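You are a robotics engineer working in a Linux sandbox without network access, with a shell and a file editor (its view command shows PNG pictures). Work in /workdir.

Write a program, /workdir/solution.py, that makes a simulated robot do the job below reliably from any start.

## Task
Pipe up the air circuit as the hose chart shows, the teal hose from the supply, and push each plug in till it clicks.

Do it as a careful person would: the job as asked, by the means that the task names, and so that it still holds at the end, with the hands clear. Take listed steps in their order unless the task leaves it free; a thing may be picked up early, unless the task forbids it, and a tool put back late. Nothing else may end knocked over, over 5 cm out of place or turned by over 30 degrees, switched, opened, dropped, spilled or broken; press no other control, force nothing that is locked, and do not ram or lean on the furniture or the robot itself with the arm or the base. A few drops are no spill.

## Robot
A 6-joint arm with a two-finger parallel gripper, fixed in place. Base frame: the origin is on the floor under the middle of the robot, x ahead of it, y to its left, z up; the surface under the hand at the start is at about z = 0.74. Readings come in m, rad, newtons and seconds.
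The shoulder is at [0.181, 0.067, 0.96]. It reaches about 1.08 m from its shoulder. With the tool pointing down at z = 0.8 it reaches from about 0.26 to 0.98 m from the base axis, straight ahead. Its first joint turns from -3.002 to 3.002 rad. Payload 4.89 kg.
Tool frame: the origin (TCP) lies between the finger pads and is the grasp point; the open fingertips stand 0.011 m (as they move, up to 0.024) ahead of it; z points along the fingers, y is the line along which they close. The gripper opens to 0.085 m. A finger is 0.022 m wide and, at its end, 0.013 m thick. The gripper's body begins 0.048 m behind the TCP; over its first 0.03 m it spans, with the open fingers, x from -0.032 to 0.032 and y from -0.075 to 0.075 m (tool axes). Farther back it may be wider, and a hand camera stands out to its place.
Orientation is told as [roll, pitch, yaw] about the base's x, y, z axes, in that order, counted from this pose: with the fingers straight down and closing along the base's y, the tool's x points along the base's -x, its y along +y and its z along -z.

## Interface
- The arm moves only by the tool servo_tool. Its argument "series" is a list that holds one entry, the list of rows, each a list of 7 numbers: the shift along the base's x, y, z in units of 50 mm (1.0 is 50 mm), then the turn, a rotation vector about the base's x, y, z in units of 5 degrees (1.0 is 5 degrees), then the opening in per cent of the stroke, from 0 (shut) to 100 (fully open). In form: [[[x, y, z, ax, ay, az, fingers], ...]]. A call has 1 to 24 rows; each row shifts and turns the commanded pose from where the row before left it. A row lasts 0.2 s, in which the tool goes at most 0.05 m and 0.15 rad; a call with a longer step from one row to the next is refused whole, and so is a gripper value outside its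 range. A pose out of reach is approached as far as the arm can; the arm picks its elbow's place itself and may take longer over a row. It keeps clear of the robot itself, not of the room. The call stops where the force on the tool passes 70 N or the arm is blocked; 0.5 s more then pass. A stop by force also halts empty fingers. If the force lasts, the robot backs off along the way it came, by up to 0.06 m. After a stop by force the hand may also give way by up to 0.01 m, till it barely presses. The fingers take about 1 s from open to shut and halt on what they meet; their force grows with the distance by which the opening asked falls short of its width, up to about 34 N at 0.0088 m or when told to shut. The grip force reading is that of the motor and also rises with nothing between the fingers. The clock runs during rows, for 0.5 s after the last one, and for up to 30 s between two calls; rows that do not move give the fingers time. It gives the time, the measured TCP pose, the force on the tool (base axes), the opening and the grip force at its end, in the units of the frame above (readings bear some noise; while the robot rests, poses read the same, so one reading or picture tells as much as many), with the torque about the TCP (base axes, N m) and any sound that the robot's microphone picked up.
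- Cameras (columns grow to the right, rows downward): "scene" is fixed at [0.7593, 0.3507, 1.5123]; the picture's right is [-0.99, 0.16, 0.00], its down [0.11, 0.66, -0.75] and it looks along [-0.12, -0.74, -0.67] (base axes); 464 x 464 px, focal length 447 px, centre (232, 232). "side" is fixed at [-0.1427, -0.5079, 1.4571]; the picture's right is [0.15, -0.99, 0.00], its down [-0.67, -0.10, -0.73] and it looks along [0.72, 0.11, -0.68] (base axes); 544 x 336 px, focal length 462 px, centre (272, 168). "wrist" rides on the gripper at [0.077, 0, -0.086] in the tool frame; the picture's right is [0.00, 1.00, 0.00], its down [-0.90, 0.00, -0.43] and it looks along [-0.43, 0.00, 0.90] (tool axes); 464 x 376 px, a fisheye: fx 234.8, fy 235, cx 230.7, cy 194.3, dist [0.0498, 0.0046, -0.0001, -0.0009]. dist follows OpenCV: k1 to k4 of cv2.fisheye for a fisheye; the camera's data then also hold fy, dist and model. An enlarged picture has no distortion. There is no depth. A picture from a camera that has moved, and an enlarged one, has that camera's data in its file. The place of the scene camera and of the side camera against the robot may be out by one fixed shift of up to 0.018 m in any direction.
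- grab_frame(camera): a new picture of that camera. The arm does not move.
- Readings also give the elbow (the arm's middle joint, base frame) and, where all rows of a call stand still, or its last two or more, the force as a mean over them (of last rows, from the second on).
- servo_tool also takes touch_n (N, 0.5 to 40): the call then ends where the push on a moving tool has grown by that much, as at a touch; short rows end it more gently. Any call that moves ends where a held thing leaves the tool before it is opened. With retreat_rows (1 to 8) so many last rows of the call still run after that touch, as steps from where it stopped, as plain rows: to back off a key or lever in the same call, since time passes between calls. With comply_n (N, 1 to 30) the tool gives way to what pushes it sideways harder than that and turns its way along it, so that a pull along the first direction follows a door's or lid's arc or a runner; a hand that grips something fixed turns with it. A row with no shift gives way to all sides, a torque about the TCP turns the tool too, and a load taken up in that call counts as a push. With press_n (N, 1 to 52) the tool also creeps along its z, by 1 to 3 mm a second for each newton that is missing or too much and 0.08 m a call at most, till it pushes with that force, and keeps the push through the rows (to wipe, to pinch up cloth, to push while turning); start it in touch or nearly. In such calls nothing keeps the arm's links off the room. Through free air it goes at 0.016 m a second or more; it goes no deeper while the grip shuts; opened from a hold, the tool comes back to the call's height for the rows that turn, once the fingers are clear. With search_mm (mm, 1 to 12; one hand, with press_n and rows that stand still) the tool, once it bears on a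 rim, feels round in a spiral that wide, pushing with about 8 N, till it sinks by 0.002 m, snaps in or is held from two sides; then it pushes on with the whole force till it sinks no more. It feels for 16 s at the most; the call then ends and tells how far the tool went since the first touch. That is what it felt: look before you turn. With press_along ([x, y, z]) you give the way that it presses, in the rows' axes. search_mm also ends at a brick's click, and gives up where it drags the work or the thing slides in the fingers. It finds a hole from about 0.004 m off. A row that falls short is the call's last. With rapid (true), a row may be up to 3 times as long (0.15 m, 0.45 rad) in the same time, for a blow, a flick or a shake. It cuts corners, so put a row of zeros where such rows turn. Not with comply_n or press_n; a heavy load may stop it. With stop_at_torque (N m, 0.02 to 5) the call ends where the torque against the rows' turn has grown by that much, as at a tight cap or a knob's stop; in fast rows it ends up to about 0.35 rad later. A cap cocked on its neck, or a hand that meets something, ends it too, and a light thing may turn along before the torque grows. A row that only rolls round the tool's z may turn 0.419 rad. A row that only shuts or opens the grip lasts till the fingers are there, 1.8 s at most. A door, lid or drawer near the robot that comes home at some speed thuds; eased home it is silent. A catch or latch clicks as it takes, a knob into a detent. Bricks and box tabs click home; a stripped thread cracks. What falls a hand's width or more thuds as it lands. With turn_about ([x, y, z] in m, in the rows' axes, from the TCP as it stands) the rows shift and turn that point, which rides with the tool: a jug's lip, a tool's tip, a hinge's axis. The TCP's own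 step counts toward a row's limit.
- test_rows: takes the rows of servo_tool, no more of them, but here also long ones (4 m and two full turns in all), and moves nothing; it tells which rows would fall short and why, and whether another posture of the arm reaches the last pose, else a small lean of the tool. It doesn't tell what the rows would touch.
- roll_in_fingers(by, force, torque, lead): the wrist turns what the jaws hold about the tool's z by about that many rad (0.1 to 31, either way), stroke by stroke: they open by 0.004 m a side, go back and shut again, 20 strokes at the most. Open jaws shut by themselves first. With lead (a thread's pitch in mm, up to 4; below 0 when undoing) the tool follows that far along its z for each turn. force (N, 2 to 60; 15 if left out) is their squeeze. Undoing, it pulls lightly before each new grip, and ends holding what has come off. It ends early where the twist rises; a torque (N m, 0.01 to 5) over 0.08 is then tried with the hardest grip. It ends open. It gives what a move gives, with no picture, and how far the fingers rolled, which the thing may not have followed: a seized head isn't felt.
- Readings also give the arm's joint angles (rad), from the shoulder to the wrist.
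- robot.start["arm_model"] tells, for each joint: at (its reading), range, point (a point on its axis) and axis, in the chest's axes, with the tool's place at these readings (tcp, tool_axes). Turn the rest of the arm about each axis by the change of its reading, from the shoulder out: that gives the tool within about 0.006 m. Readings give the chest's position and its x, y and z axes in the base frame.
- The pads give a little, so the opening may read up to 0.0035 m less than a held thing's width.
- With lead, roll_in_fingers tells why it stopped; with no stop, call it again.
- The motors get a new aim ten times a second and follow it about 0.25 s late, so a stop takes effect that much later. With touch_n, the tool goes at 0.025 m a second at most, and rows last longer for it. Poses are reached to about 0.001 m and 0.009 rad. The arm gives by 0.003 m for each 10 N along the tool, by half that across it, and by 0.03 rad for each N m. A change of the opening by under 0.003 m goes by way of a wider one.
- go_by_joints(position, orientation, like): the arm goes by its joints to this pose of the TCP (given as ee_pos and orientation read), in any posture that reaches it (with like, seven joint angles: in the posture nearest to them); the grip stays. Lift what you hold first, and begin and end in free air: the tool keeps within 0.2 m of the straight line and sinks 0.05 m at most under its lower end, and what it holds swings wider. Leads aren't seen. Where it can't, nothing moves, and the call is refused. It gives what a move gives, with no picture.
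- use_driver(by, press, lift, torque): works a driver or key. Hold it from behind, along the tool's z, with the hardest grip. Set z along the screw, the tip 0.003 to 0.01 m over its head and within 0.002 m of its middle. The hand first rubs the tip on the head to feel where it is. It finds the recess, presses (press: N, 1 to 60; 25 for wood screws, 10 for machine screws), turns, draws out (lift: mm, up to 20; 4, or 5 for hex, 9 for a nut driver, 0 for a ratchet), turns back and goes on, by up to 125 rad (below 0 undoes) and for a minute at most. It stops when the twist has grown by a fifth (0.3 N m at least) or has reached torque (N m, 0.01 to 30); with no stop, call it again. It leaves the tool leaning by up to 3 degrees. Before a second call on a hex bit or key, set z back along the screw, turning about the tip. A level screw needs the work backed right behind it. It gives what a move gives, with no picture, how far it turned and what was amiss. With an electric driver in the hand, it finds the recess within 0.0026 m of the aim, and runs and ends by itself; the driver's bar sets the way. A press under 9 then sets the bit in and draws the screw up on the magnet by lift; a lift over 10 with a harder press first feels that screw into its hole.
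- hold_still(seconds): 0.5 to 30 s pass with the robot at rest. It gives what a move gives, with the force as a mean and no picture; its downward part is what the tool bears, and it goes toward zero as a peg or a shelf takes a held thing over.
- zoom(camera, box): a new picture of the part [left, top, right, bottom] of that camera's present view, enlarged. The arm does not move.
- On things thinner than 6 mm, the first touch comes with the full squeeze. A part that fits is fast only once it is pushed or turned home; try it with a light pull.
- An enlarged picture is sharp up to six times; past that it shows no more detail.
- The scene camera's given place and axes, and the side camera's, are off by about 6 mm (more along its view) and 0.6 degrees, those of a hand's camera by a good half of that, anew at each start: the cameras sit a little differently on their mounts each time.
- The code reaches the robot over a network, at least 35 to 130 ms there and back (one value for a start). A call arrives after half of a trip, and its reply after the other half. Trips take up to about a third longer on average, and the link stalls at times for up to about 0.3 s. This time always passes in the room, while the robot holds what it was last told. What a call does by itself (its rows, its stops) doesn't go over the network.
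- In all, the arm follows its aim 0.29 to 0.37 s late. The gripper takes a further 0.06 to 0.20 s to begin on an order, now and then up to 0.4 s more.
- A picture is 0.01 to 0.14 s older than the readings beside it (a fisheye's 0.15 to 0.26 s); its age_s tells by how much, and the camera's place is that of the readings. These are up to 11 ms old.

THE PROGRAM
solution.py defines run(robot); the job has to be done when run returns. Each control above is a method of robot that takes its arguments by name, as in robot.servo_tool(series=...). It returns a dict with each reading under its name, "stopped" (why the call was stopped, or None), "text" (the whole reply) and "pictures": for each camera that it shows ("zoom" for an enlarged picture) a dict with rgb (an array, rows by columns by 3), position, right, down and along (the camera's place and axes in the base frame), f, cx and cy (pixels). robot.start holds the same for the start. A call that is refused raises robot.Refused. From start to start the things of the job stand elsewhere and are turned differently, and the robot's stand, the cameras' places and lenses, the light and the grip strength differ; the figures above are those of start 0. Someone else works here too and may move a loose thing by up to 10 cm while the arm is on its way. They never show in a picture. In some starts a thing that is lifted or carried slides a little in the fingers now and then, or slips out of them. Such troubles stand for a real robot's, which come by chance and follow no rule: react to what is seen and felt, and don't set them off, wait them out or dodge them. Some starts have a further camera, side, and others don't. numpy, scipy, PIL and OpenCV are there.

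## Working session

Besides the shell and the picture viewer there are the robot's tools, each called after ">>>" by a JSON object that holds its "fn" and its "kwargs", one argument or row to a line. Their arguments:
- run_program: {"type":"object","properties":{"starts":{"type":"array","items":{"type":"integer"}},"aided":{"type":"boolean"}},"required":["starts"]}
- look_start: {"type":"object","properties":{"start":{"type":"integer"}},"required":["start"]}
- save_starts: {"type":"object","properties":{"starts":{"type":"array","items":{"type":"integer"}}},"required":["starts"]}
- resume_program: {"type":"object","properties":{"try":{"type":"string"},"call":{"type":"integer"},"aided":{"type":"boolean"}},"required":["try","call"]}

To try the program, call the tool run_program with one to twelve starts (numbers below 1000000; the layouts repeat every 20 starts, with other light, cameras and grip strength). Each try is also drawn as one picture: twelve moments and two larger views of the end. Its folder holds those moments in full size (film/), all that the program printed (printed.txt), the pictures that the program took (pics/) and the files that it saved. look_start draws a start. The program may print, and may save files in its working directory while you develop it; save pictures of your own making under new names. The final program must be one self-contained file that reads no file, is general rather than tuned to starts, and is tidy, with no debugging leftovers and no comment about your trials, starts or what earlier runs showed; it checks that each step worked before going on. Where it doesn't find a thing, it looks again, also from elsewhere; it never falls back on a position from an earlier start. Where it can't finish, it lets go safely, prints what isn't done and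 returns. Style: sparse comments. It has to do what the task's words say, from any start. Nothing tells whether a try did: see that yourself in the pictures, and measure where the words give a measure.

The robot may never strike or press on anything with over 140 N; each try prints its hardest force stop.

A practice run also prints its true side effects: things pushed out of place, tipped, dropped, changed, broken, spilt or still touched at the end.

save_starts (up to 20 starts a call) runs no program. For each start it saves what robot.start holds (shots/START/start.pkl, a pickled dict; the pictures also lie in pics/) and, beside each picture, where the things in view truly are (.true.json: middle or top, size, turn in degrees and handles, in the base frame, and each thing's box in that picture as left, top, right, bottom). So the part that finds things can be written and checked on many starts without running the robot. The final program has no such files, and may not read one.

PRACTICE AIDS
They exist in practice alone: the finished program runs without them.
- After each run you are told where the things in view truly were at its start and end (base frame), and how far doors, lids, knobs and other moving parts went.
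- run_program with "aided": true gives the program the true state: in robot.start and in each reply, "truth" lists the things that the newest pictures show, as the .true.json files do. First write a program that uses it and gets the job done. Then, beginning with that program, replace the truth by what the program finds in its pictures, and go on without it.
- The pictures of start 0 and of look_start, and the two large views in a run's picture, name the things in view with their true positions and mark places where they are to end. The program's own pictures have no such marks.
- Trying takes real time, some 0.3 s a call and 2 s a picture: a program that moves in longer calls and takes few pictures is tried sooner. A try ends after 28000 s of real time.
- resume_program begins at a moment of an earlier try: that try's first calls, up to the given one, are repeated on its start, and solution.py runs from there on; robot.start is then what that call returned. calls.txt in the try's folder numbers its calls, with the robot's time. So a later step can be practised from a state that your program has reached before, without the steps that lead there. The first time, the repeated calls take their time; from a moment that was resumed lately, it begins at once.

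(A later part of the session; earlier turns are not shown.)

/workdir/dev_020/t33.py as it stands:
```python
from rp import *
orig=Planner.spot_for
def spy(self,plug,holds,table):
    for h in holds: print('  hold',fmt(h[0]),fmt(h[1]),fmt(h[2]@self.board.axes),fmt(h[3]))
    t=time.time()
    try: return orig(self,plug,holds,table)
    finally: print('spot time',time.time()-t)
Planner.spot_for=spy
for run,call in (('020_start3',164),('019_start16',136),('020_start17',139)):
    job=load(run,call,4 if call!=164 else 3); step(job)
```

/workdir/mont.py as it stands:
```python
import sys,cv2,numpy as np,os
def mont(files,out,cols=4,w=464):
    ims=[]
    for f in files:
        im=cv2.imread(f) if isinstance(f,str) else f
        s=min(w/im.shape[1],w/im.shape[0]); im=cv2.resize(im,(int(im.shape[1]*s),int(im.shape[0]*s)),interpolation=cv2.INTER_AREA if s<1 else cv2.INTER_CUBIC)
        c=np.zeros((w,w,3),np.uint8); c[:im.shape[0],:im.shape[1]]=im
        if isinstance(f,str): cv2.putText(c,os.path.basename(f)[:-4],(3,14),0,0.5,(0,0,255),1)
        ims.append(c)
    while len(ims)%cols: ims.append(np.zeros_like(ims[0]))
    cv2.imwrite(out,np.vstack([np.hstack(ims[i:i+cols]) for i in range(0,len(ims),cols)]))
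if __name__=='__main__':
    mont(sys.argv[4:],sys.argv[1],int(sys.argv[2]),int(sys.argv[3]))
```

```bash
cd /workdir; cat dev/p2_board.py dev/p5_chart.py; cat ev.sh tr.sh resume.sh dev/rp.py dev/t33.py; ls runs | tail -20
```

```text
# ---------------------------------------------------------------- board

SOCKETS = {"B": (-0.045, 0.0), "A": (0.0, 0.0), "P": (0.045, 0.0), "AIR": (0.135, 0.0),
           "PULL": (-0.115, -0.09), "PUSH": (-0.015, -0.09), "OUT": (0.06, -0.09), "IN": (0.13, -0.09)}
LAYOUT = np.array([(u, v, 0.0) for u, v in SOCKETS.values()])
SOCKET_HEIGHT = 0.0725
PLATE = (-0.197, 0.178, -0.130, 0.059, -0.0425)


class Board:
    """The trainer's frame: origin in the mouth of socket A, x along the valve, y to the front."""

    def __init__(self, origin, yaw):
        self.origin, self.yaw = origin, yaw
        self.axes = turn(UP * yaw)
        self.along, self.front = self.axes[:, 0], self.axes[:, 1]
        self.sockets = dict(zip(SOCKETS, self.place(LAYOUT)))
        self.middle = self.place(LAYOUT.mean(0))
        self.table = origin[2] - SOCKET_HEIGHT

    def place(self, local):
        return self.origin + np.asarray(local, float) @ self.axes.T

    def local(self, P):
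        return (P - self.origin) @ self.axes

    def off_plate(self, P):
        return box_gap(self.local(P)[..., :2], PLATE[0:4:2], PLATE[1::2])


def plan_view(view, centre, half, z, pitch):
    """The picture laid onto a level plane, and the place of each of its pixels."""
    t = np.arange(-half, half, pitch)
    P = np.stack([*np.meshgrid(centre[0] + t, centre[1] + t), np.full((len(t), len(t)), z)], -1)
    return warp(view, P), P


def warp(view, P):
    uv = view.project(P).astype(np.float32)
    return cv2.remap(view.rgb.astype(np.float32), uv[..., 0], uv[..., 1], cv2.INTER_LINEAR)


def blueness(rgb):
    return np.clip((rgb[..., 2] - rgb[..., 1]) / (rgb[..., 2] + 25), 0, 0.45) / 0.45


def ring_candidates(view, centre, z):
    rgb, P = plan_view(view, centre, 0.36, z, 0.001)
    r = norm(np.mgrid[-16:17, -16:17].T)

    def mean_over(image, r0, r1):
        kernel = ((r >= r0) & (r <= r1)).astype(np.float32)
        return cv2.filter2D(image, -1, kernel / kernel.sum())
    blue = blueness(rgb)
    ring = mean_over(blue, 4.5, 7.5)
    hole = 1 - (mean_over(rgb[..., 2], 0, 2.5) + 5) / (mean_over(rgb[..., 2], 4.5, 7.5) + 5)
    score = ring - 1.5 * mean_over(blue, 11, 15) + 0.5 * np.minimum(hole, 0.4) * (ring > 0.2)
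    peaks = (score == ndimage.maximum_filter(score, 25)) & (score > 0.2) & (hole > 0.04)
    return P[peaks], score[peaks]


def spot_board(view, centre):
    """The board whose sockets best match the blue rings in a view from above, or None."""
    P, score = ring_candidates(view, centre, centre[2])
    best, board = 2.5, None
    for i, j in itertools.permutations(range(len(P)), 2):
        if abs(norm(P[i] - P[j]) - norm(LAYOUT[2] - LAYOUT[0])) < 0.008:
            guess = Board((P[i] + P[j]) / 2, azimuth(P[j] - P[i]))
            near = norm(guess.place(LAYOUT)[:, None] - P) < 0.005 + 0.1 * norm(LAYOUT)[:, None]
            if near.any(1).sum() >= 6 and (score * near).max(1).sum() > best:
                best, board = (score * near).max(1).sum(), guess
    return board


def ring_centre(view, near, reach):
    """Pixel of the middle of the socket mouth close to a point, or None."""
    pitch = 0.00025
    if not view.inside(view.project(near), 8) or view.depth(near) < 0.05:
        return None
    rgb, P = plan_view(view, near, reach + 0.008, near[2], pitch)
    r = norm(np.mgrid[-28:29, -28:29].T) * pitch
    collar, mouth = (r > 0.0046) & (r < 0.0066), r < 0.0040
    kernel = (collar / collar.sum() - mouth / mouth.sum()).astype(np.float32)
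    score = cv2.matchTemplate(blueness(rgb), kernel, cv2.TM_CCORR)
    _, best, _, (j, i) = cv2.minMaxLoc(score)
    if best < 0.3 or not (0 < i < score.shape[0] - 1 and 0 < j < score.shape[1] - 1):
        return None
    di, dj = ndimage.center_of_mass(np.clip(score - 0.8 * best, 0, None))
    return view.project(P[28, 28] + pitch * np.array([dj, di, 0]))


def reading_offset(views):
    """Shift from the frame of the camera's stated place to that of the tool readings."""
    A = np.vstack([np.hstack([v.tool_R, np.eye(3)]) for v in views])
    b = np.concatenate([v.tool_p - v.given_at for v in views])
    return np.linalg.lstsq(A, b, rcond=None)[0][3:]


def calibrate(views, board, mount):
    """Fits the board's place and the camera's mount to the socket rings in the views."""
    for reach in (0.014, 0.004):
        for v in views:
            v.set_mount(mount)
        seen = [(v, k, ring_centre(v, s, reach)) for v in views for k, s in enumerate(board.place(LAYOUT))]
        seen = [o for o in seen if o[2] is not None]
        if len(seen) < 6:
            raise Trouble("too few sockets in sight")

        def misfit(x):
            for v in views:
                v.set_mount(np.r_[x[:6], mount[6:]])
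            S = Board(x[6:9], x[9]).place(LAYOUT)
            return np.r_[np.ravel([(v.project(S[k]) - uv) / 0.25 for v, k, uv in seen]), x[:3] / 0.004, x[3:6] / 0.008]
        x = least_squares(misfit, np.r_[mount[:6], board.origin, board.yaw], loss="soft_l1", x_scale=0.001).x
        error = norm(misfit(x)[:-6].reshape(-1, 2)) * 0.25
        board, mount = Board(x[6:9], x[9]), np.r_[x[:6], mount[6:]]
    return board, mount, error


# ---------------------------------------------------------------- chart and table

CHART_DOTS = LAYOUT * [1.03, 1.17, 0]
CHART_SHEET = np.array([(-0.215, -0.197, 0.0), (0.206, 0.104, 0.0)])
CHART_SLOPE, CHART_DOT_HEIGHT = np.radians(60), 0.094


def chart_dots(view, board):
    """Pixels of the chart's port dots in the order of the board's sockets, or None."""
    _, _, stats, blobs = cv2.connectedComponentsWithStats(np.uint8(blueness(view.rgb.astype(np.float32)) > 0.55))
    w, h, area = stats[:, 2:].T
    blobs = blobs[(area > 20) & (area < 500) & (area > 0.6 * w * h) & (np.maximum(w, h) < 1.8 * np.minimum(w, h))]
    blobs = blobs[norm(blobs[:, None] - view.project(board.place(LAYOUT))).min(1) > 15][:14]
    for four in itertools.permutations(blobs, 4):
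        H = cv2.getPerspectiveTransform(np.float32(LAYOUT[[0, 3, 7, 4], :2]), np.float32(four))
        miss = norm(cv2.perspectiveTransform(LAYOUT[None, :, :2], H)[0][:, None] - blobs)
        if miss.min(1).max() < 2 and len(set(miss.argmin(1))) == len(LAYOUT):
            return blobs[miss.argmin(1)]
    return None


def read_chart(view, board):
    """The links as (socket, socket, colour), the chart as balls, and its corners."""
    dots = chart_dots(view, board)
    if dots is None:
        raise Trouble("the hose chart is not in sight")

    def place(x, local):
        return at_height(x, board.table + CHART_DOT_HEIGHT) + local @ (turn(UP * x[2]) @ turn([-CHART_SLOPE, 0, 0])).T
    x = least_squares(lambda x: (view.project(place(x, CHART_DOTS)) - dots).ravel(), [*board.place([0, -0.3, 0])[:2], board.yaw]).x
    s = np.linspace(0.18, 0.82, 25)[:, None]
    drawn = []
    for (i, a), (j, b) in itertools.combinations(enumerate(CHART_DOTS), 2):
        bows = np.linspace(-0.06, 0.06, 61)[:, None, None] * unit(np.cross(UP, b - a))
        uv = view.project(place(x, a + s * (b - a) + 4 * s * (1 - s) * bows))
        drawn += [(sample(view.maps, uv, hue).mean(1).max(), i, j, colour) for colour, (hue, _) in HOSE_CHANNELS.items()]
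    links, names = [], list(SOCKETS)
    for cover, i, j, colour in sorted(drawn, reverse=True):
        if cover > 0.6 and not any({names[i], names[j]} & set(link) for link in links):
            links.append((names[i], names[j], colour))
    if 2 * len(links) < len(SOCKETS):
        raise Trouble("could not read every line of the hose chart")
    face = place(x, shell(*CHART_SHEET, 0.02))
    edge = face[np.abs(np.abs((face - face.mean(0)) @ heading(x[2])) - np.ptp(CHART_SHEET[:, 0]) / 2) < 0.001]
    sides = [at_height(p, z) for p in edge for z in np.arange(board.table, p[2], 0.025)]
    body = np.vstack([face, sides])
    return links, balls(body, 0.016), np.vstack([body, body - [0, 0, 1] * (body - board.table) - 0.06 * heading(x[2] + np.pi / 2)])


def table_grey(view, board):
    u, v = np.meshgrid(np.arange(-0.3, 0.3, 0.005), np.arange(PLATE[3] + 0.02, PLATE[3] + 0.09, 0.005))
    uv = view.project(board.place(np.stack([u, v, 0 * u - SOCKET_HEIGHT], -1)))
    return np.array([np.median(sample(view.rgb, uv[view.inside(uv)], c)) for c in range(3)])


def outline_mask(view, bodies, grow):
    mask = np.zeros(view.rgb.shape[:2], np.uint8)
    for P in bodies:
        P = P[view.depth(P) > 0.01]
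        if len(P):
            cv2.fillConvexPoly(mask, cv2.convexHull(np.int32(np.clip(view.project(P), -3000, 3000))), 1)
    return cv2.dilate(mask, np.ones((grow, grow))) > 0


class Table:
    """Which parts of the table round the board have been seen bare, and which hold bulky things."""

    def __init__(self, board):
        self.board = board
        self.u, self.v = np.meshgrid(np.arange(-0.8, 0.8, 0.005), np.arange(REAR, 0.35, 0.005))
        self.places = board.place(np.stack([self.u, self.v, 0 * self.u - SOCKET_HEIGHT], -1))
        self.bare, self.covered = np.zeros((2, *self.u.shape), bool)

    def note(self, view, known):
        uv = view.project(self.places)
        fingers = view.tool_p + hand_corners(view.opening)[:8] @ view.tool_R.T
        seen = view.inside(uv) & (sample(np.float32(outline_mask(view, [*known, *fingers], 9)), uv) < 0.5)
        light = np.exp(sample(view.maps, uv, LIGHT)) - 0.25
        odd = (light < 0.68) | (light > 1.45) | (sample(view.maps, uv, WARM) > 0.15)
        bulky = ndimage.binary_opening(odd & seen, np.ones((9, 9)))
        self.bare |= seen & ~ndimage.binary_dilation(bulky, iterations=3)
        self.covered |= bulky

    def bulky_things(self):
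        """Their height is not known, so they count as tall. The floor lies beyond the front edge."""
        solid = self.covered & ~self.bare & (self.v < 0)
        rim = solid & ~ndimage.binary_erosion(solid) & ndimage.binary_dilation(self.bare, iterations=6)
        feet = self.places[rim]
        feet = feet[np.unique(np.round(feet[:, :2] / 0.025), axis=0, return_index=True)[1]]
        return balls((feet[:, None] + np.outer(np.arange(0, 0.34, 0.03), UP)).reshape(-1, 3), 0.025)

    def room_at(self, P):
        """Distance from points to the nearest place that is not bare table."""
        local = self.board.local(P)
        cells = np.stack([local[..., 0] - self.u[0, 0], local[..., 1] - self.v[0, 0]], -1) / 0.005
        return sample(0.005 * ndimage.distance_transform_edt(self.bare), cells)
#!/bin/bash
# usage: ev.sh run [from-call] : events only
grep "##" runs/$1/trace.txt | grep -v "## home\|## in hand\|## entry\|## pushed\|## free end.*> 30 " | sed -e 's/   ## //' -e 's/\[ 50.51 -50.21\] 0.0/plain/' -e "s/'//g" | awk -v n=${2:-0} '/STEP at call/{on=($4>=n)} on||n==0' | cut -c1-${3:-230}
#!/bin/bash
# usage: tr.sh run : compact trace
sed -e 's/look_across/LA/; s/first_end/1/; s/second_end/2/; s/push_home/PH/; s/stopped in row \([0-9]*\): the force on the tool changed by as much[^]]*/TOUCH\1/; s/the tool went since the first touch/went/; s/it sank and bears again, or is held from two sides[^]]*/sank/; s/, /,/g' runs/$1/trace.txt
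#!/bin/bash
# usage: resume.sh run call : builds solution.py so that it goes on from that step's snapshot
cd /workdir; ./build.sh; python3 - "$1" "$2" <<'PY'
import sys,pickle,base64
d=pickle.load(open('runs/%s/log.pkl'%sys.argv[1],'rb'))['snaps']; n=int(sys.argv[2])
s=open('solution.py').read().replace('_RESUME = None','_RESUME = (%d, %r)'%(n,base64.b64encode(d[n]).decode()))
open('solution.py','w').write(s); print(len(s))
PY
"""replay: from rp import *; job=load('020_start3',164); job.step()"""
import sys,time,pickle,re,glob; sys.path.insert(0,'dev'); sys.path.insert(0,'.')
import numpy as np
src=open('/workdir/solution.py').read(); g={'__name__':'sol'}; exec(compile(src,'solution.py','exec'),g); globals().update({k:v for k,v in g.items() if not k.startswith('__') and k!='print'})
np.set_printoptions(suppress=True,linewidth=200,precision=4)
class Fake:
    n=0; truth=None
    class Refused(Exception): pass
class Done(Exception): pass
def load(run,call,most=99):
    d=pickle.load(open('/workdir/runs/'+run+'/log.pkl','rb'))
    job=g["_load"](d['snaps'][call],Fake()); g['_EXTRA']['job']=job; arm=job.arm
    views=[x for x in d['views'] if x['call']>abs(call)][:most]
    def send(rows,**o):
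        for dd,w in rows: arm.aim_p,arm.aim_R=arm.aim_p+dd,turn(w)@arm.aim_R
        arm.p,arm.R=arm.aim_p,arm.aim_R; arm.stopped=None; arm.width=arm.opening or 0.015; return True
    def zoom(t,r):
        if not views: raise Done()
        x=views.pop(0); v=View.__new__(View); v.__dict__.update(x); v.rgb=cv2.imdecode(x['rgb'],1); return v
    arm.send,arm.zoom=send,zoom
    return job
def _say(*a): print('   ##',re.sub(' +',' ',' '.join(g["_fmt"](x) for x in a)))
g['say']=_say
def step(job):
    try: g["_step"](job)
    except (Done,Trouble) as e: print('END',repr(e))
_fmt=fmt=g["_fmt"]
from rp import *
for a in sys.argv[1:]:
    run,call,n=a.split(':'); print('==',a); t=time.time()
    job=load(run,int(call),int(n)); job.moves=getattr(job,'moves',int(call)>130 and '17' in run); step(job); print(time.time()-t)
018_start14
018_start15
018_start16
018_start17
018_start18
018_start19
019_start14
019_start16
020_start17
020_start2
020_start3
020_start6
020_start7
020_start8
021_start23
021_start27
021_start28
021_start34
021_start36
021_start37
```

```bash
cd /workdir; ./ev.sh 021_start37 0 200 | head -120; ls runs/021_start37
```

```text
scan <y [327.7 22.4 -65. ] [-0.46 0.89 0. ] s1.31 m> <y [381.7 48.9 -65. ] [-0.42 0.91 0. ] s1.34 m> <t [111.2 139.7 -65. ] [-0.27 0.96 0. ] s1.10 m> <t [168.9 153.7 -65. ] [-0.23 0.97 0. ] s1.22 m>
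scan <y [-383.2 -78. -65. ] [-0.03 1. 0. ] s1.28 m> <y [-443.3 -78.9 -65. ] [-0.06 1. 0. ] s1.30 m> <y [-132.3 137.9 -65. ] [-0.57 0.82 0. ] s1.12 m> <y [-180.1 100.7 -65. ] [-0.58 0.82 0. ] s1.06 m>
STEP at call 18 []
rated <y [-383.2 -78. -65. ] [-0.03 1. 0. ] s1.28 m> plain 0.0144
rated <y [-443.3 -78.9 -65. ] [-0.06 1. 0. ] s1.30 m> plain 0.0166
rated <y [-132.3 137.9 -65. ] [-0.57 0.82 0. ] s1.12 m> [ 44.49 -27.73] 1 -1.0
rated <y [-180.1 100.7 -65. ] [-0.58 0.82 0. ] s1.06 m> [ 42.86 -32.44] 1 -1.0
rated <y [327.7 22.4 -65. ] [-0.46 0.89 0. ] s1.31 m> plain 0.0128
rated <y [381.7 48.9 -65. ] [-0.42 0.91 0. ] s1.34 m> plain 0.0089
locate <y [-443.3 -78.9 -65. ] [-0.06 1. 0. ] s1.30 m> <y [-443.4 -80.3 -65. ] [-0.07 1. 0. ] s1.36> [1.26 1.43]
rated <y [-443.4 -80.3 -65. ] [-0.07 1. 0. ] s1.36 m> plain 0.0166
chose 0.0166 <y [-443.4 -80.3 -65. ] [-0.07 1. 0. ] s1.36 m> <held [-2.5 21.1] t58.0 s0.00> -90.0
take <y [-443.4 -80.3 -65. ] [-0.07 1. 0. ] s1.36 m> <y [-443.7 -80.4 -65. ] [-0.03 1. 0. ] s1.49> 1.55
hangs [ 0. -50.51 -50.21] [ -5.79 -51.36 -49.23] [-0.12 -0.21 -0.97] 1.71
first OUT -75.22 -94.65
STEP at call 42 [OUT]
free end <- [ 78.7 -41.8 -14.3] [-0.02 -0.24 -0.97] s0.00> <y [ 75. -41.1 -16.8] [ 0.02 -0.22 -0.98] s1.31> 3.57 [1.62 1.35 0.59] True
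free end <- [ 78.7 -41.8 -14.3] [-0.02 -0.24 -0.97] s0.00> <y [ 62.9 -35.5 -10. ] [-0.82 0.16 -0.54] s0.97> 6.27 [1.32 0.5 0.84] True
free end <- [ 78.7 -41.8 -14.3] [-0.02 -0.24 -0.97] s0.00> <y [ 99.9 -38.6 0.6] [ 0.66 -0.13 -0.74] s0.76> 3.82 [0.68 0.18 1.13] True
regrip 0.0228 42 99.34 <held [-1.5 19.8] t40.0 s0.00>
take <y [ 75. -41.1 -16.8] [ 0.02 -0.22 -0.98] s1.31> <y [ 75. -41. -16.8] [ 0.02 -0.22 -0.98] s1.40> 1.08
second PUSH 0.0245 -5.22 23
STEP at call 70 [OUT, PUSH]
rated <y [-132.3 137.9 -65. ] [-0.57 0.82 0. ] s1.12 m> [ 44.49 -27.73] 1 -1.0
rated <y [-180.1 100.7 -65. ] [-0.58 0.82 0. ] s1.06 m> [ 42.86 -32.44] 1 -1.0
rated <y [327.7 22.4 -65. ] [-0.46 0.89 0. ] s1.31 m> plain 0.019
rated <y [381.7 48.9 -65. ] [-0.42 0.91 0. ] s1.34 m> plain 0.0193
locate <y [381.7 48.9 -65. ] [-0.42 0.91 0. ] s1.34 m> <y [381.7 49.1 -65. ] [-0.41 0.91 0. ] s1.38> [1.33 1.41]
rated <y [381.7 49.1 -65. ] [-0.41 0.91 0. ] s1.38 m> plain 0.0193
chose 0.0193 <y [381.7 49.1 -65. ] [-0.41 0.91 0. ] s1.38 m> <held [ 2.6 21.9] t68.0 s0.00> 90.0
take <y [381.7 49.1 -65. ] [-0.41 0.91 0. ] s1.38 m> <y [381.1 49.2 -65. ] [-0.45 0.9 0. ] s1.51> 1.6
hangs [ -0. 50.51 -50.21] [ -7.08 49.69 -50.48] [ 0.1 0.23 -0.97] 1.74
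first IN 64.78 95.81
STEP at call 92 [OUT, PUSH, IN]
free end <- [102.4 -48.1 -14.3] [ 0.09 -0.23 -0.97] s0.00> <y [119.1 -42.9 -16.1] [ 0.12 -0.18 -0.98] s1.33> 2.41 [1.54 1.24 1.09] True
free end <- [102.4 -48.1 -14.3] [ 0.09 -0.23 -0.97] s0.00> <y [132.5 -38.7 -8.2] [ 0.81 0.04 -0.59] s1.01> 3.87 [1.33 0.8 0.79] True
regrip 0.0214 42 12.82 <held [-2.1 19.3] t32.0 s0.00>
take <y [119.1 -42.9 -16.1] [ 0.12 -0.18 -0.98] s1.33> <y [119. -43. -16.2] [ 0.12 -0.18 -0.98] s1.35> 1.23
second A 0.0255 -15.22 14
STEP at call 116 [OUT, PUSH, IN, A]
rated <y [-132.3 137.9 -65. ] [-0.57 0.82 0. ] s1.12 m> [ 44.49 -27.73] 1 -1.0
rated <y [-180.1 100.7 -65. ] [-0.58 0.82 0. ] s1.06 m> [ 42.86 -32.44] 1 -1.0
search <y [-181.1 101.9 -65. ] [-0.61 0.79 0. ] s1.05 m> <y [-133. 138. -65.] [-0.61 0.79 0. ] s1.33 m>
stage -0.0012 <y [-133. 138. -65.] [-0.61 0.79 0. ] s1.33 m> <- [-114.1 108. -69.5] [ 0.25 -0.97 0. ] s0.00> <held [-0. 21.6] t91.0 s0.00> [-282.04 77.51 -43.41]
PRINT Setback: the fingers met something on their way in
STEP at call 132 [OUT, PUSH, IN, A]
scan <y [-182.6 100.8 -65. ] [-0.62 0.79 0. ] s0.96 m> <y [-131.7 136.7 -65. ] [-0.63 0.78 0. ] s1.21 m> <t [169. 152.5 -65. ] [-0.23 0.97 0. ] s1.28> <t [110.7 139.1 -65. ] [-0.23 0.97 0. ] s1.28>
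rated <y [-182.6 100.8 -65. ] [-0.62 0.79 0. ] s0.96 m> [ 43.81 -31.48] 1 0.0019
rated <y [-131.7 136.7 -65. ] [-0.63 0.78 0. ] s1.21 m> [ 46.68 -32.69] 1 -0.006
locate <y [-182.6 100.8 -65. ] [-0.62 0.79 0. ] s0.96 m> <y [-182.6 100.9 -65. ] [-0.53 0.85 0. ] s1.03> [0.94 0.84]
locate <y [-182.6 100.8 -65. ] [-0.62 0.79 0. ] s0.96 m> <y [-182.6 100.9 -65. ] [-0.53 0.85 0. ] s1.03> [0.95 0.84]
locate <y [-182.6 100.8 -65. ] [-0.62 0.79 0. ] s0.96 m> <y [-159.3 125.1 -50.3] [ 0.3 0.83 -0.48] s0.91> [0.55 1.27]
rated <y [-159.3 125.1 -50.3] [ 0.3 0.83 -0.48] s0.91 m> [ 22.46 -63.82] 1 0.0028
chose 0.0028 <y [-159.3 125.1 -50.3] [ 0.3 0.83 -0.48] s0.91 m> <held [-1.5 19.8] t40.0 s0.00> -80.37
take <y [-159.3 125.1 -50.3] [ 0.3 0.83 -0.48] s0.91 m> <y [-159.5 126.3 -50.4] [ 0.28 0.87 -0.4 ] s0.96> 0.71
PRINT Setback: the fingers do not hold a plug
STEP at call 146 [OUT, PUSH, IN, A]
scan <y [-171.4 91.9 -65. ] [-0.99 0.14 0. ] s1.05 m> <y [-142.9 158.7 -65. ] [-0.89 0.45 0. ] s1.24 m> <t [168.8 152.5 -65. ] [-0.21 0.98 0. ] s1.29> <t [110.3 139. -65. ] [-0.23 0.97 0. ] s1.28>
search <y [-142.1 158.6 -65. ] [-0.91 0.41 0. ] s1.31> <y [-171.5 92.1 -65. ] [-0.99 0.15 0. ] s1.04>
rated <y [-142.1 158.6 -65. ] [-0.91 0.41 0. ] s1.31> plain 0.0115
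rated <y [-171.5 92.1 -65. ] [-0.99 0.15 0. ] s1.04> plain 0.0198
locate <y [-171.5 92.1 -65. ] [-0.99 0.15 0. ] s1.04> <y [-172.6 92.4 -65. ] [-0.98 0.18 0. ] s1.03> [1.04 0.91 0.95 1.09]
rated <y [-172.6 92.4 -65. ] [-0.98 0.18 0. ] s1.03> plain 0.0147
chose 0.0147 <y [-172.6 92.4 -65. ] [-0.98 0.18 0. ] s1.03> <held [-2.5 21.1] t58.0 s0.00> -47.13
take <y [-172.6 92.4 -65. ] [-0.98 0.18 0. ] s1.03> <y [-172.2 92.2 -65. ] [-0.98 0.18 0. ] s1.13> 1.15
PRINT Setback: the fingers met something on their way in
STEP at call 165 [OUT, PUSH, IN, A]
scan <y [-152.9 159.4 -65. ] [-0.91 0.41 0. ] s1.26 m> <y [-182.6 90.4 -65. ] [-0.97 0.26 0. ] s1.18 m> <t [109.6 139.1 -65. ] [-0.23 0.97 0. ] s1.28 m> <t [168.1 152.6 -65. ] [-0.21 0.98 0. ] s1.26 m
search <y [-152.4 159.5 -65. ] [-0.93 0.37 0. ] s1.34 m> <y [-181.3 90.8 -63.2] [-0.98 0.2 -0.04] s1.10 m> <y [-175.6 88.4 -73.1] [-0.72 0.07 -0.69] s0.92>
rated <y [-152.4 159.5 -65. ] [-0.93 0.37 0. ] s1.34 m> [ 44.57 -31.85] 1 -1.0
rated <y [-181.3 90.8 -63.2] [-0.98 0.2 -0.04] s1.10 m> [ 45.08 -22.11] 1 -1.0
rated <y [-175.6 88.4 -73.1] [-0.72 0.07 -0.69] s0.92> plain -1.0
search <y [-182. 90.6 -65. ] [-0.97 0.23 0. ] s1.12 m> <y [-172.5 87.7 -72. ] [-0.59 0. -0.81] s1.01 m> <y [-151.9 159.1 -65. ] [-0.93 0.38 0. ] s1.39>
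stage 0.0046 <y [-182. 90.6 -65. ] [-0.97 0.23 0. ] s1.12 m> <y [-182. 90.6 -65. ] [-0.97 0.23 0. ] s1.12 m> <held [-2.8 27.9] t135.0 s0.00> [-374.95 24.25 -46.75]
take <y [-182. 90.6 -65. ] [-0.97 0.23 0. ] s1.12 m> <y [-181.9 90.5 -65. ] [-0.98 0.22 0. ] s1.09> 0.54
PRINT Setback: the plug is no longer where it was
STEP at call 183 [OUT, PUSH, IN, A]
scan <y [-152.5 159.3 -65. ] [-0.92 0.4 0. ] s1.28 m> <y [-182.6 90.5 -65. ] [-0.96 0.27 0. ] s1.17 m> <t [110. 139.2 -65. ] [-0.22 0.98 0. ] s1.29> <t [168.4 152.6 -65. ] [-0.22 0.97 0. ] s1.29>
rated <y [-152.5 159.3 -65. ] [-0.92 0.4 0. ] s1.28 m> [ 50.56 -32.97] 1 0.0128
rated <y [-182.6 90.5 -65. ] [-0.96 0.27 0. ] s1.17 m> [ 46.22 -31.27] 1 -1.0
locate <y [-152.5 159.3 -65. ] [-0.92 0.4 0. ] s1.28 m> <y [-152.1 158.9 -65. ] [-0.92 0.4 0. ] s1.38> [1.27 1.49]
rated <y [-152.1 158.9 -65. ] [-0.92 0.4 0. ] s1.38 m> [ 50.57 -32.94] 1 0.0174
chose 0.0174 <y [-152.1 158.9 -65. ] [-0.92 0.4 0. ] s1.38 m> <held [-4.6 20.3] t48.0 s0.00> 90.0
take <y [-152.1 158.9 -65. ] [-0.92 0.4 0. ] s1.38 m> <y [-152.8 158.9 -65. ] [-0.92 0.39 0. ] s1.53> 1.56
PRINT Setback: the fingers met something on their way in
STEP at call 195 [OUT, PUSH, IN, A]
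scan <y [-156.9 158.1 -65. ] [-0.91 0.42 0. ] s1.28 m> <y [-186.1 89.1 -65. ] [-0.98 0.18 0. ] s1.10 m> <t [109.7 139.6 -65. ] [-0.22 0.97 0. ] s1.29 m> <t [168.1 152.5 -65. ] [-0.22 0.98 0. ] s1.30 m
search <y [-156.9 157.9 -65. ] [-0.92 0.39 0. ] s1.32> <y [-186.2 89.2 -65. ] [-0.99 0.15 0. ] s1.06>
rated <t [109.7 139.6 -65. ] [-0.22 0.97 0. ] s1.29 m> [ 67.6 -85.78] 1 0.0268
rated <t [168.1 152.5 -65. ] [-0.22 0.98 0. ] s1.30 m> [ -0.08 -35.44] 1 0.0136
locate <t [109.7 139.6 -65. ] [-0.22 0.97 0. ] s1.29 m> <t [109.8 139.3 -65. ] [-0.24 0.97 0. ] s1.31> [1.28 1.31]
rated <t [109.8 139.3 -65. ] [-0.24 0.97 0. ] s1.31 m> [ 67.69 -84.72] 1 0.0163
chose 0.0163 <t [109.8 139.3 -65. ] [-0.24 0.97 0. ] s1.31 m> <held [-2.5 21.1] t58.0 s0.00> -90.0
take <t [109.8 139.3 -65. ] [-0.24 0.97 0. ] s1.31 m> <t [109.7 138.9 -65. ] [-0.24 0.97 0. ] s1.38> 1.43
hangs [ 0. -67.69 -84.72] [ -5.34 -74.65 -88.57] [-0.02 -0.02 -1. ] 1.68
first AIR -5.22 -93.42
STEP at call 227 [OUT, PUSH, IN, A, AIR]
free end <- [209.8 1.5 -43.5] [-0.03 -0. -1. ] s0.00> <t [209.9 3.6 -46.2] [-0.01 -0.03 -1. ] s1.43> 7.72 [1.64 1.56 0.77] True
free end <- [209.8 1.5 -43.5] [-0.03 -0. -1. ] s0.00> <t [206.9 20.8 -40.8] [-0.12 0.66 -0.74] s0.82> 7.98 [1.28 0.44 0.56] True
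regrip 0.0178 41 45.31 <held [-4.6 20.3] t48.0 s0.00>
take <t [209.9 3.6 -46.2] [-0.01 -0.03 -1. ] s1.43> <t [209.8 4. -45.6] [-0.01 -0. -1. ] s1.50> 1.25
second P 0.0131 -5.22 20
STEP at call 254 [OUT, PUSH, IN, A, AIR, P]
rated <y [-156.9 157.9 -65. ] [-0.92 0.39 0. ] s1.32> plain -1.0
rated <y [-186.2 89.2 -65. ] [-0.99 0.15 0. ] s1.06> plain -1.0
search <y [-185.8 89.1 -65. ] [-0.99 0.12 0. ] s1.10 m> <y [-176.7 87.8 -70.9] [-0.55 0.04 -0.84] s0.90 m> <y [-156.1 157.5 -65. ] [-0.91 0.41 0. ] s1.39> <y [-185.3 92.4 -51.7] [-0.33 -0.94 0.02] s0.
stage 0.0006 <y [-185.3 92.4 -51.7] [-0.33 -0.94 0.02] s0.90> <- [-167.9 131.9 -55.5] [ 0.72 0.65 -0.25] s0.00> <held [ 5.3 21.9] t68.0 s0.00> [-346.22 85.4 -45.13]
STEP at call 273 [OUT, PUSH, IN, A, AIR, P]
scan <y [-337.3 44.1 -65. ] [-0.99 -0.17 0. ] s0.88 m> <y [-310.7 111.2 -65. ] [-0.71 0.71 0. ] s1.09 m>
rated <y [-337.3 44.1 -65. ] [-0.99 -0.17 0. ] s0.88 m> [-52.98 -21.21] 1 -0.0276
rated <y [-310.7 111.2 -65. ] [-0.71 0.71 0. ] s1.09 m> [-53.78 -15.11] 1 -0.0223
locate <y [-310.7 111.2 -65. ] [-0.71 0.71 0. ] s1.09 m> <y [-310.4 110.6 -65. ] [-0.71 0.71 0. ] s1.16> [1.07 1.18]
rated <y [-310.4 110.6 -65. ] [-0.71 0.71 0. ] s1.16 m> [-53.77 -15.16] 1 -0.024
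chose -0.024 <y [-310.4 110.6 -65. ] [-0.71 0.71 0. ] s1.16 m> <held [ 2.6 21.9] t68.0 s0.00> -89.95
take <y [-310.4 110.6 -65. ] [-0.71 0.71 0. ] s1.16 m> <y [-311.1 110.4 -65. ] [-0.68 0.73 0. ] s1.26> 1.31
PRINT Setback: the fingers do not hold a plug
STEP at call 287 [OUT, PUSH, IN, A, AIR, P]
scan <y [-352.4 64.7 -65. ] [-0.95 0.3 0. ] s1.22 m> <y [-321.1 109.9 -65. ] [-0.48 0.88 0. ] s0.94 m>
rated <y [-352.4 64.7 -65. ] [-0.95 0.3 0. ] s1.22 m> [-44.17 -24.19] 1 -0.0255
rated <y [-321.1 109.9 -65. ] [-0.48 0.88 0. ] s0.94 m> [-43.19 -12.11] 1 -0.0153
calls.txt
film
film.png
log.pkl
pics
printed.txt
solution.py
trace.txt
```

```bash
cd /workdir; ./tr.sh 021_start37 | awk '/STEP at call 116/{on=1} /STEP at call 195/{on=0} on' | grep -v "## \(rated\|scan\|search\|locate\)" | cut -c1-220 | head -110; cat pv.py
```

```text
   ## STEP at call 116 ['OUT','PUSH','IN','A']
117 t294.1 1/move_hose/search_round/travel p[0.4781,-0.3657,0.9728] o[0.017,0.07,-0.525] F[0.2,0.2,0.4] w0.0245  
118 t296.3 1/move_hose/search_round p[0.4782,-0.3656,0.9727] o[0.017,0.07,-0.525] F[0.11,-0.08,0.04] w0.0849  
119   picture 27 1/move_hose/search_round
120 t299.6 1/move_hose/search_round/travel p[0.4811,-0.2306,0.939] o[-0.602,-0.204,-0.386] F[0.24,0.32,0.13] w0.0849  
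121   picture 28 1/move_hose/search_round
122 t304.3 1/move_hose/search_round/travel p[0.388,-0.4542,0.9301] o[0.667,-0.079,-0.587] F[0.17,-0.27,0.03] w0.0849  
123   picture 29 1/move_hose/search_round
   ## stage -0.0012 <y [-133. 138. -65.] [-0.61 0.79 0. ] s1.33 m> <- [-114.1 108. -69.5] [ 0.25 -0.97 0. ] s0.00> <held [-0. 21.6] t91.0 s0.00> [-282.04 77.51 -43.41]
124 t319.3 1/move_hose/pinch/face p[0.388,-0.4543,0.9308] o[0.674,-0.078,-0.586] F[0.02,0.09,0.03] w0.0158  
125 t324.8 1/move_hose/pinch/face/travel p[0.4369,-0.354,0.841] o[0.126,0.209,-2.897] F[0.2,0.1,-0.1] w0.0158  
126 t328.0 1/move_hose/pinch/face/travel p[0.4561,-0.3189,0.8094] o[0.004,-0.021,2.613] F[0.16,0.29,-0.06] w0.0158  
127 t329.5 1/move_hose/pinch/reach_in p[0.4544,-0.3188,0.7763] o[0.004,-0.021,2.613] F[-0.4,1.1,-0.5] w0.0158  
128 t330.8 1/move_hose/pinch/reach_in p[0.456,-0.3175,0.7761] o[0.004,-0.021,2.613] F[-0.14,0.02,0.01] w0.0158  
129 t332.4 1/move_hose/pinch/reach_in p[0.4556,-0.318,0.7713] o[-0.001,-0.017,2.604] F[-0.7,-0.4,0.7] w0.0158 ['t5'] ["TOUCH4]
130 t333.8 1/move_hose/pinch/reach_in p[0.4555,-0.3172,0.7703] o[-0.001,-0.017,2.604] F[-0.7,-1.0,1.6] w0.0158 ['t5'] ["TOUCH4]
   ## PRINT Setback: the fingers met something on their way in
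131 t335.6 let_go/back_off p[0.4555,-0.3172,0.7704] o[-0.002,-0.017,2.613] F[0.01,0.02,0.48] w0.0240  
132 t337.5 let_go/back_off p[0.4562,-0.3177,0.8195] o[-0.002,-0.017,2.613] F[0.1,-0.1,0.4] w0.0240  
   ## STEP at call 132 ['OUT','PUSH','IN','A']
133 t343.5 1/loose_plugs/scan/travel p[0.4775,-0.3864,1.0913] o[-0.028,0.181,-1.347] F[-0.4,0.3,0.0] w0.0240  
134 t345.0 1/loose_plugs/scan/travel p[0.4794,-0.396,1.1269] o[0.0,0.195,-1.042] F[0.4,-0.5,-0.3] w0.0240  
135 t347.3 1/loose_plugs/scan p[0.4794,-0.396,1.1268] o[-0.002,0.197,-1.042] F[0.02,-0.09,0.08] w0.0852  
136   picture 30 1/loose_plugs/scan
137 t362.9 1/locate/LA/travel p[0.4192,-0.4596,0.8202] o[0.892,-0.171,-0.206] F[0.12,0.07,0.04] w0.0852  
138   picture 31 1/locate/LA
   ## chose 0.0028 <y [-159.3 125.1 -50.3] [ 0.3 0.83 -0.48] s0.91 m> <held [-1.5 19.8] t40.0 s0.00> -80.37
139 t369.4 1/take/face p[0.4192,-0.4596,0.8202] o[0.892,-0.171,-0.206] F[-0.08,0.02,-0.01] w0.0241  
140 t374.1 1/take/face/travel p[0.4314,-0.3532,0.8201] o[-0.241,0.358,-1.348] F[-0.28,0.02,0.08] w0.0241  
141   picture 32 1/take
   ## take <y [-159.3 125.1 -50.3] [ 0.3 0.83 -0.48] s0.91 m> <y [-159.5 126.3 -50.4] [ 0.28 0.87 -0.4 ] s0.96> 0.71
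142 t376.0 1/take/reach_in p[0.4217,-0.3457,0.7894] o[-0.278,0.432,-1.337] F[-0.4,0.1,-0.1] w0.0241  
143 t377.5 1/take/reach_in p[0.4171,-0.3422,0.7795] o[-0.278,0.432,-1.337] F[0.7,-0.6,-0.1] w0.0241 ['t5'] 
144 t379.4 1/take/close_on p[0.4172,-0.3422,0.7797] o[-0.278,0.432,-1.337] F[0.14,-0.11,0.13] w0.0051  
   ## PRINT Setback: the fingers do not hold a plug
145 t381.3 let_go/back_off p[0.4172,-0.3422,0.7797] o[-0.278,0.432,-1.337] F[-0.02,0.19,0.01] w0.0241  
146 t383.1 let_go/back_off p[0.4353,-0.3584,0.8233] o[-0.278,0.432,-1.336] F[-0.2,0.4,0.2] w0.0241  
   ## STEP at call 146 ['OUT','PUSH','IN','A']
147 t386.3 1/loose_plugs/scan/travel p[0.4471,-0.3933,1.1294] o[-0.002,0.187,-1.047] F[-0.2,0.2,0.4] w0.0241  
148 t388.6 1/loose_plugs/scan p[0.4471,-0.3933,1.1291] o[-0.002,0.189,-1.047] F[-0.04,0.09,0.04] w0.0851  
149   picture 33 1/loose_plugs/scan
150 t394.4 1/loose_plugs/search_round/travel p[0.4027,-0.4152,1.0475] o[0.176,0.174,-1.012] F[-0.02,0.09,-0.32] w0.0851  
151   picture 34 1/loose_plugs/search_round
152 t398.3 1/loose_plugs/search_round/travel p[0.4333,-0.1745,1.0023] o[-0.6,-0.217,-0.375] F[-0.02,0.02,0.19] w0.0851  
153   picture 35 1/loose_plugs/search_round
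154 t402.9 1/loose_plugs/search_round/travel p[0.3117,-0.488,0.9914] o[0.679,-0.061,-0.576] F[-0.12,-0.24,0.2] w0.0851  
155   picture 36 1/loose_plugs/search_round
156 t421.8 1/locate/LA/travel p[0.4503,-0.4068,0.8552] o[0.408,-0.492,0.841] F[0.0,0.27,0.05] w0.0851  
157   picture 37 1/locate/LA
   ## chose 0.0147 <y [-172.6 92.4 -65. ] [-0.98 0.18 0. ] s1.03> <held [-2.5 21.1] t58.0 s0.00> -47.13
158 t424.5 1/take/face p[0.4503,-0.4068,0.8552] o[0.408,-0.492,0.841] F[0.09,0.07,-0.08] w0.0235  
159 t428.9 1/take/face/travel p[0.4513,-0.3517,0.8043] o[-0.002,0.56,0.602] F[0.21,-0.19,-0.24] w0.0235  
160   picture 38 1/take
   ## take <y [-172.6 92.4 -65. ] [-0.98 0.18 0. ] s1.03> <y [-172.2 92.2 -65. ] [-0.98 0.18 0. ] s1.13> 1.15
161 t430.8 1/take/reach_in p[0.439,-0.3602,0.7767] o[-0.002,0.56,0.602] F[0.5,0.6,0.9] w0.0235  
162 t432.2 1/take/reach_in p[0.4382,-0.3606,0.776] o[-0.002,0.56,0.602] F[0.17,0.69,1.04] w0.0235  
163 t433.6 1/take/reach_in p[0.4354,-0.3623,0.7714] o[-0.002,0.56,0.602] F[0.4,0.2,1.3] w0.0235 ['t5'] ["TOUCH4]
164 t435.2 1/take/reach_in p[0.434,-0.3623,0.7702] o[-0.002,0.56,0.602] F[-0.5,-0.2,1.4] w0.0235 ['t5'] ["TOUCH5]
   ## PRINT Setback: the fingers met something on their way in
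165 t437.1 let_go/back_off p[0.4563,-0.3476,0.8129] o[-0.002,0.56,0.602] F[0.1,0.2,0.1] w0.0235  
   ## STEP at call 165 ['OUT','PUSH','IN','A']
166 t440.7 1/loose_plugs/scan/travel p[0.4834,-0.3519,1.1262] o[0.009,0.19,-0.523] F[-0.8,-0.9,-0.1] w0.0235  
167 t443.0 1/loose_plugs/scan p[0.4827,-0.3513,1.1266] o[0.009,0.19,-0.523] F[0.1,-0.11,0.16] w0.0855  
168   picture 39 1/loose_plugs/scan
169 t448.9 1/loose_plugs/search_round/travel p[0.4939,-0.3242,1.0489] o[-0.094,0.171,-0.543] F[-0.22,-0.21,-0.31] w0.0855  
170   picture 40 1/loose_plugs/search_round
171 t452.0 1/loose_plugs/search_round/travel p[0.4578,-0.154,0.999] o[-0.609,-0.19,-0.389] F[0.02,-0.17,0.13] w0.0855  
172   picture 41 1/loose_plugs/search_round
173 t456.4 1/loose_plugs/search_round/travel p[0.3283,-0.4571,0.9986] o[0.637,-0.075,-0.578] F[0.05,0.31,0.06] w0.0855  
174   picture 42 1/loose_plugs/search_round
175 t471.2 1/move_hose/search_round/travel p[0.468,-0.3539,0.9711] o[0.017,0.068,-0.523] F[0.29,0.23,0.01] w0.0855  
176   picture 43 1/move_hose/search_round
177 t474.6 1/move_hose/search_round/travel p[0.4773,-0.2078,0.9269] o[-0.691,-0.19,-0.368] F[0.12,0.25,0.14] w0.0855  
178   picture 44 1/move_hose/search_round
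179 t479.3 1/move_hose/search_round/travel p[0.3746,-0.4431,0.9293] o[0.679,-0.082,-0.592] F[0.06,0.12,0.16] w0.0855  
180   picture 45 1/move_hose/search_round
   ## stage 0.0046 <y [-182. 90.6 -65. ] [-0.97 0.23 0. ] s1.12 m> <y [-182. 90.6 -65. ] [-0.97 0.23 0. ] s1.12 m> <held [-2.8 27.9] t135.0 s0.00> [-374.95 24.25 -46.75]
181 t494.6 1/move_hose/take/face p[0.3746,-0.4431,0.9293] o[0.679,-0.082,-0.592] F[0.02,0.25,-0.08] w0.0246  
182 t498.6 1/move_hose/take/face/travel p[0.3747,-0.4049,0.7951] o[0.009,-0.789,0.551] F[0.12,-0.09,0.31] w0.0246  
183   picture 46 1/move_hose/take
   ## take <y [-182. 90.6 -65. ] [-0.97 0.23 0. ] s1.12 m> <y [-181.9 90.5 -65. ] [-0.98 0.22 0. ] s1.09> 0.54
   ## PRINT Setback: the plug is no longer where it was
   ## STEP at call 183 ['OUT','PUSH','IN','A']
184 t503.4 1/loose_plugs/scan/travel p[0.5042,-0.3252,1.1252] o[-0.096,0.174,-0.543] F[1.0,-0.2,0.1] w0.0246  
185 t505.5 1/loose_plugs/scan p[0.5043,-0.3251,1.1253] o[-0.1,0.175,-0.543] F[0.2,0.01,-0.08] w0.0846  
186   picture 47 1/loose_plugs/scan
187 t515.3 1/locate/LA/travel p[0.4727,-0.2629,0.8207] o[-0.897,-0.211,-0.787] F[0.03,0.04,-0.11] w0.0846  
188   picture 48 1/locate/LA
   ## chose 0.0174 <y [-152.1 158.9 -65. ] [-0.92 0.4 0. ] s1.38 m> <held [-4.6 20.3] t48.0 s0.00> 90.0
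189 t520.9 1/take/face p[0.4728,-0.2629,0.8207] o[-0.897,-0.211,-0.787] F[-0.19,0.01,-0.09] w0.0234  
190 t525.5 1/take/face/travel p[0.4315,-0.2918,0.7982] o[0.005,0.733,0.368] F[-0.16,-0.08,-0.46] w0.0234  
191   picture 49 1/take
   ## take <y [-152.1 158.9 -65. ] [-0.92 0.4 0. ] s1.38 m> <y [-152.8 158.9 -65. ] [-0.92 0.39 0. ] s1.53> 1.56
192 t527.3 1/take/reach_in p[0.411,-0.2995,0.7732] o[0.007,0.733,0.384] F[0.7,0.1,-0.2] w0.0234  
193 t528.6 1/take/reach_in p[0.4083,-0.301,0.7736] o[0.005,0.733,0.384] F[0.13,0.11,0.44] w0.0234  
194 t530.0 1/take/reach_in p[0.4059,-0.3033,0.7708] o[0.003,0.733,0.382] F[-1.7,0.2,1.9] w0.0234 ['t5'] ["TOUCH4]
   ## PRINT Setback: the fingers met something on their way in
195 t531.9 let_go/back_off p[0.4384,-0.2892,0.8082] o[0.004,0.735,0.391] F[0.5,-0.3,-0.3] w0.0234  
# usage: pv.py cols w run:idx,idx ... -> tmp/a.png
import sys,pickle,cv2,numpy as np
from mont import mont
ims=[]
for a in sys.argv[3:]:
    run,idx=a.split(':'); d=pickle.load(open('runs/%s/log.pkl'%run,'rb'))['views']
    ids=[k for k,x in enumerate(d) if idx in x['tag']] if not idx.replace(',','').replace('-','').isdigit() else [int(i) for i in idx.split(',')]
    for k in ids:
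        im=cv2.imdecode(d[k]['rgb'],1)[...,::-1].copy(); cv2.putText(im,'%s %d'%(run,k),(3,18),0,0.6*im.shape[1]/464,(0,0,255),2); ims.append(im)
mont(ims,'tmp/a.png',int(sys.argv[1]),int(sys.argv[2])); print(len(ims),ims[0].shape)
```

```bash
cd /workdir; python3 pv.py 3 520 021_start37:27,28,29,31,47,49
```

```text
6 (464, 464, 3)
```

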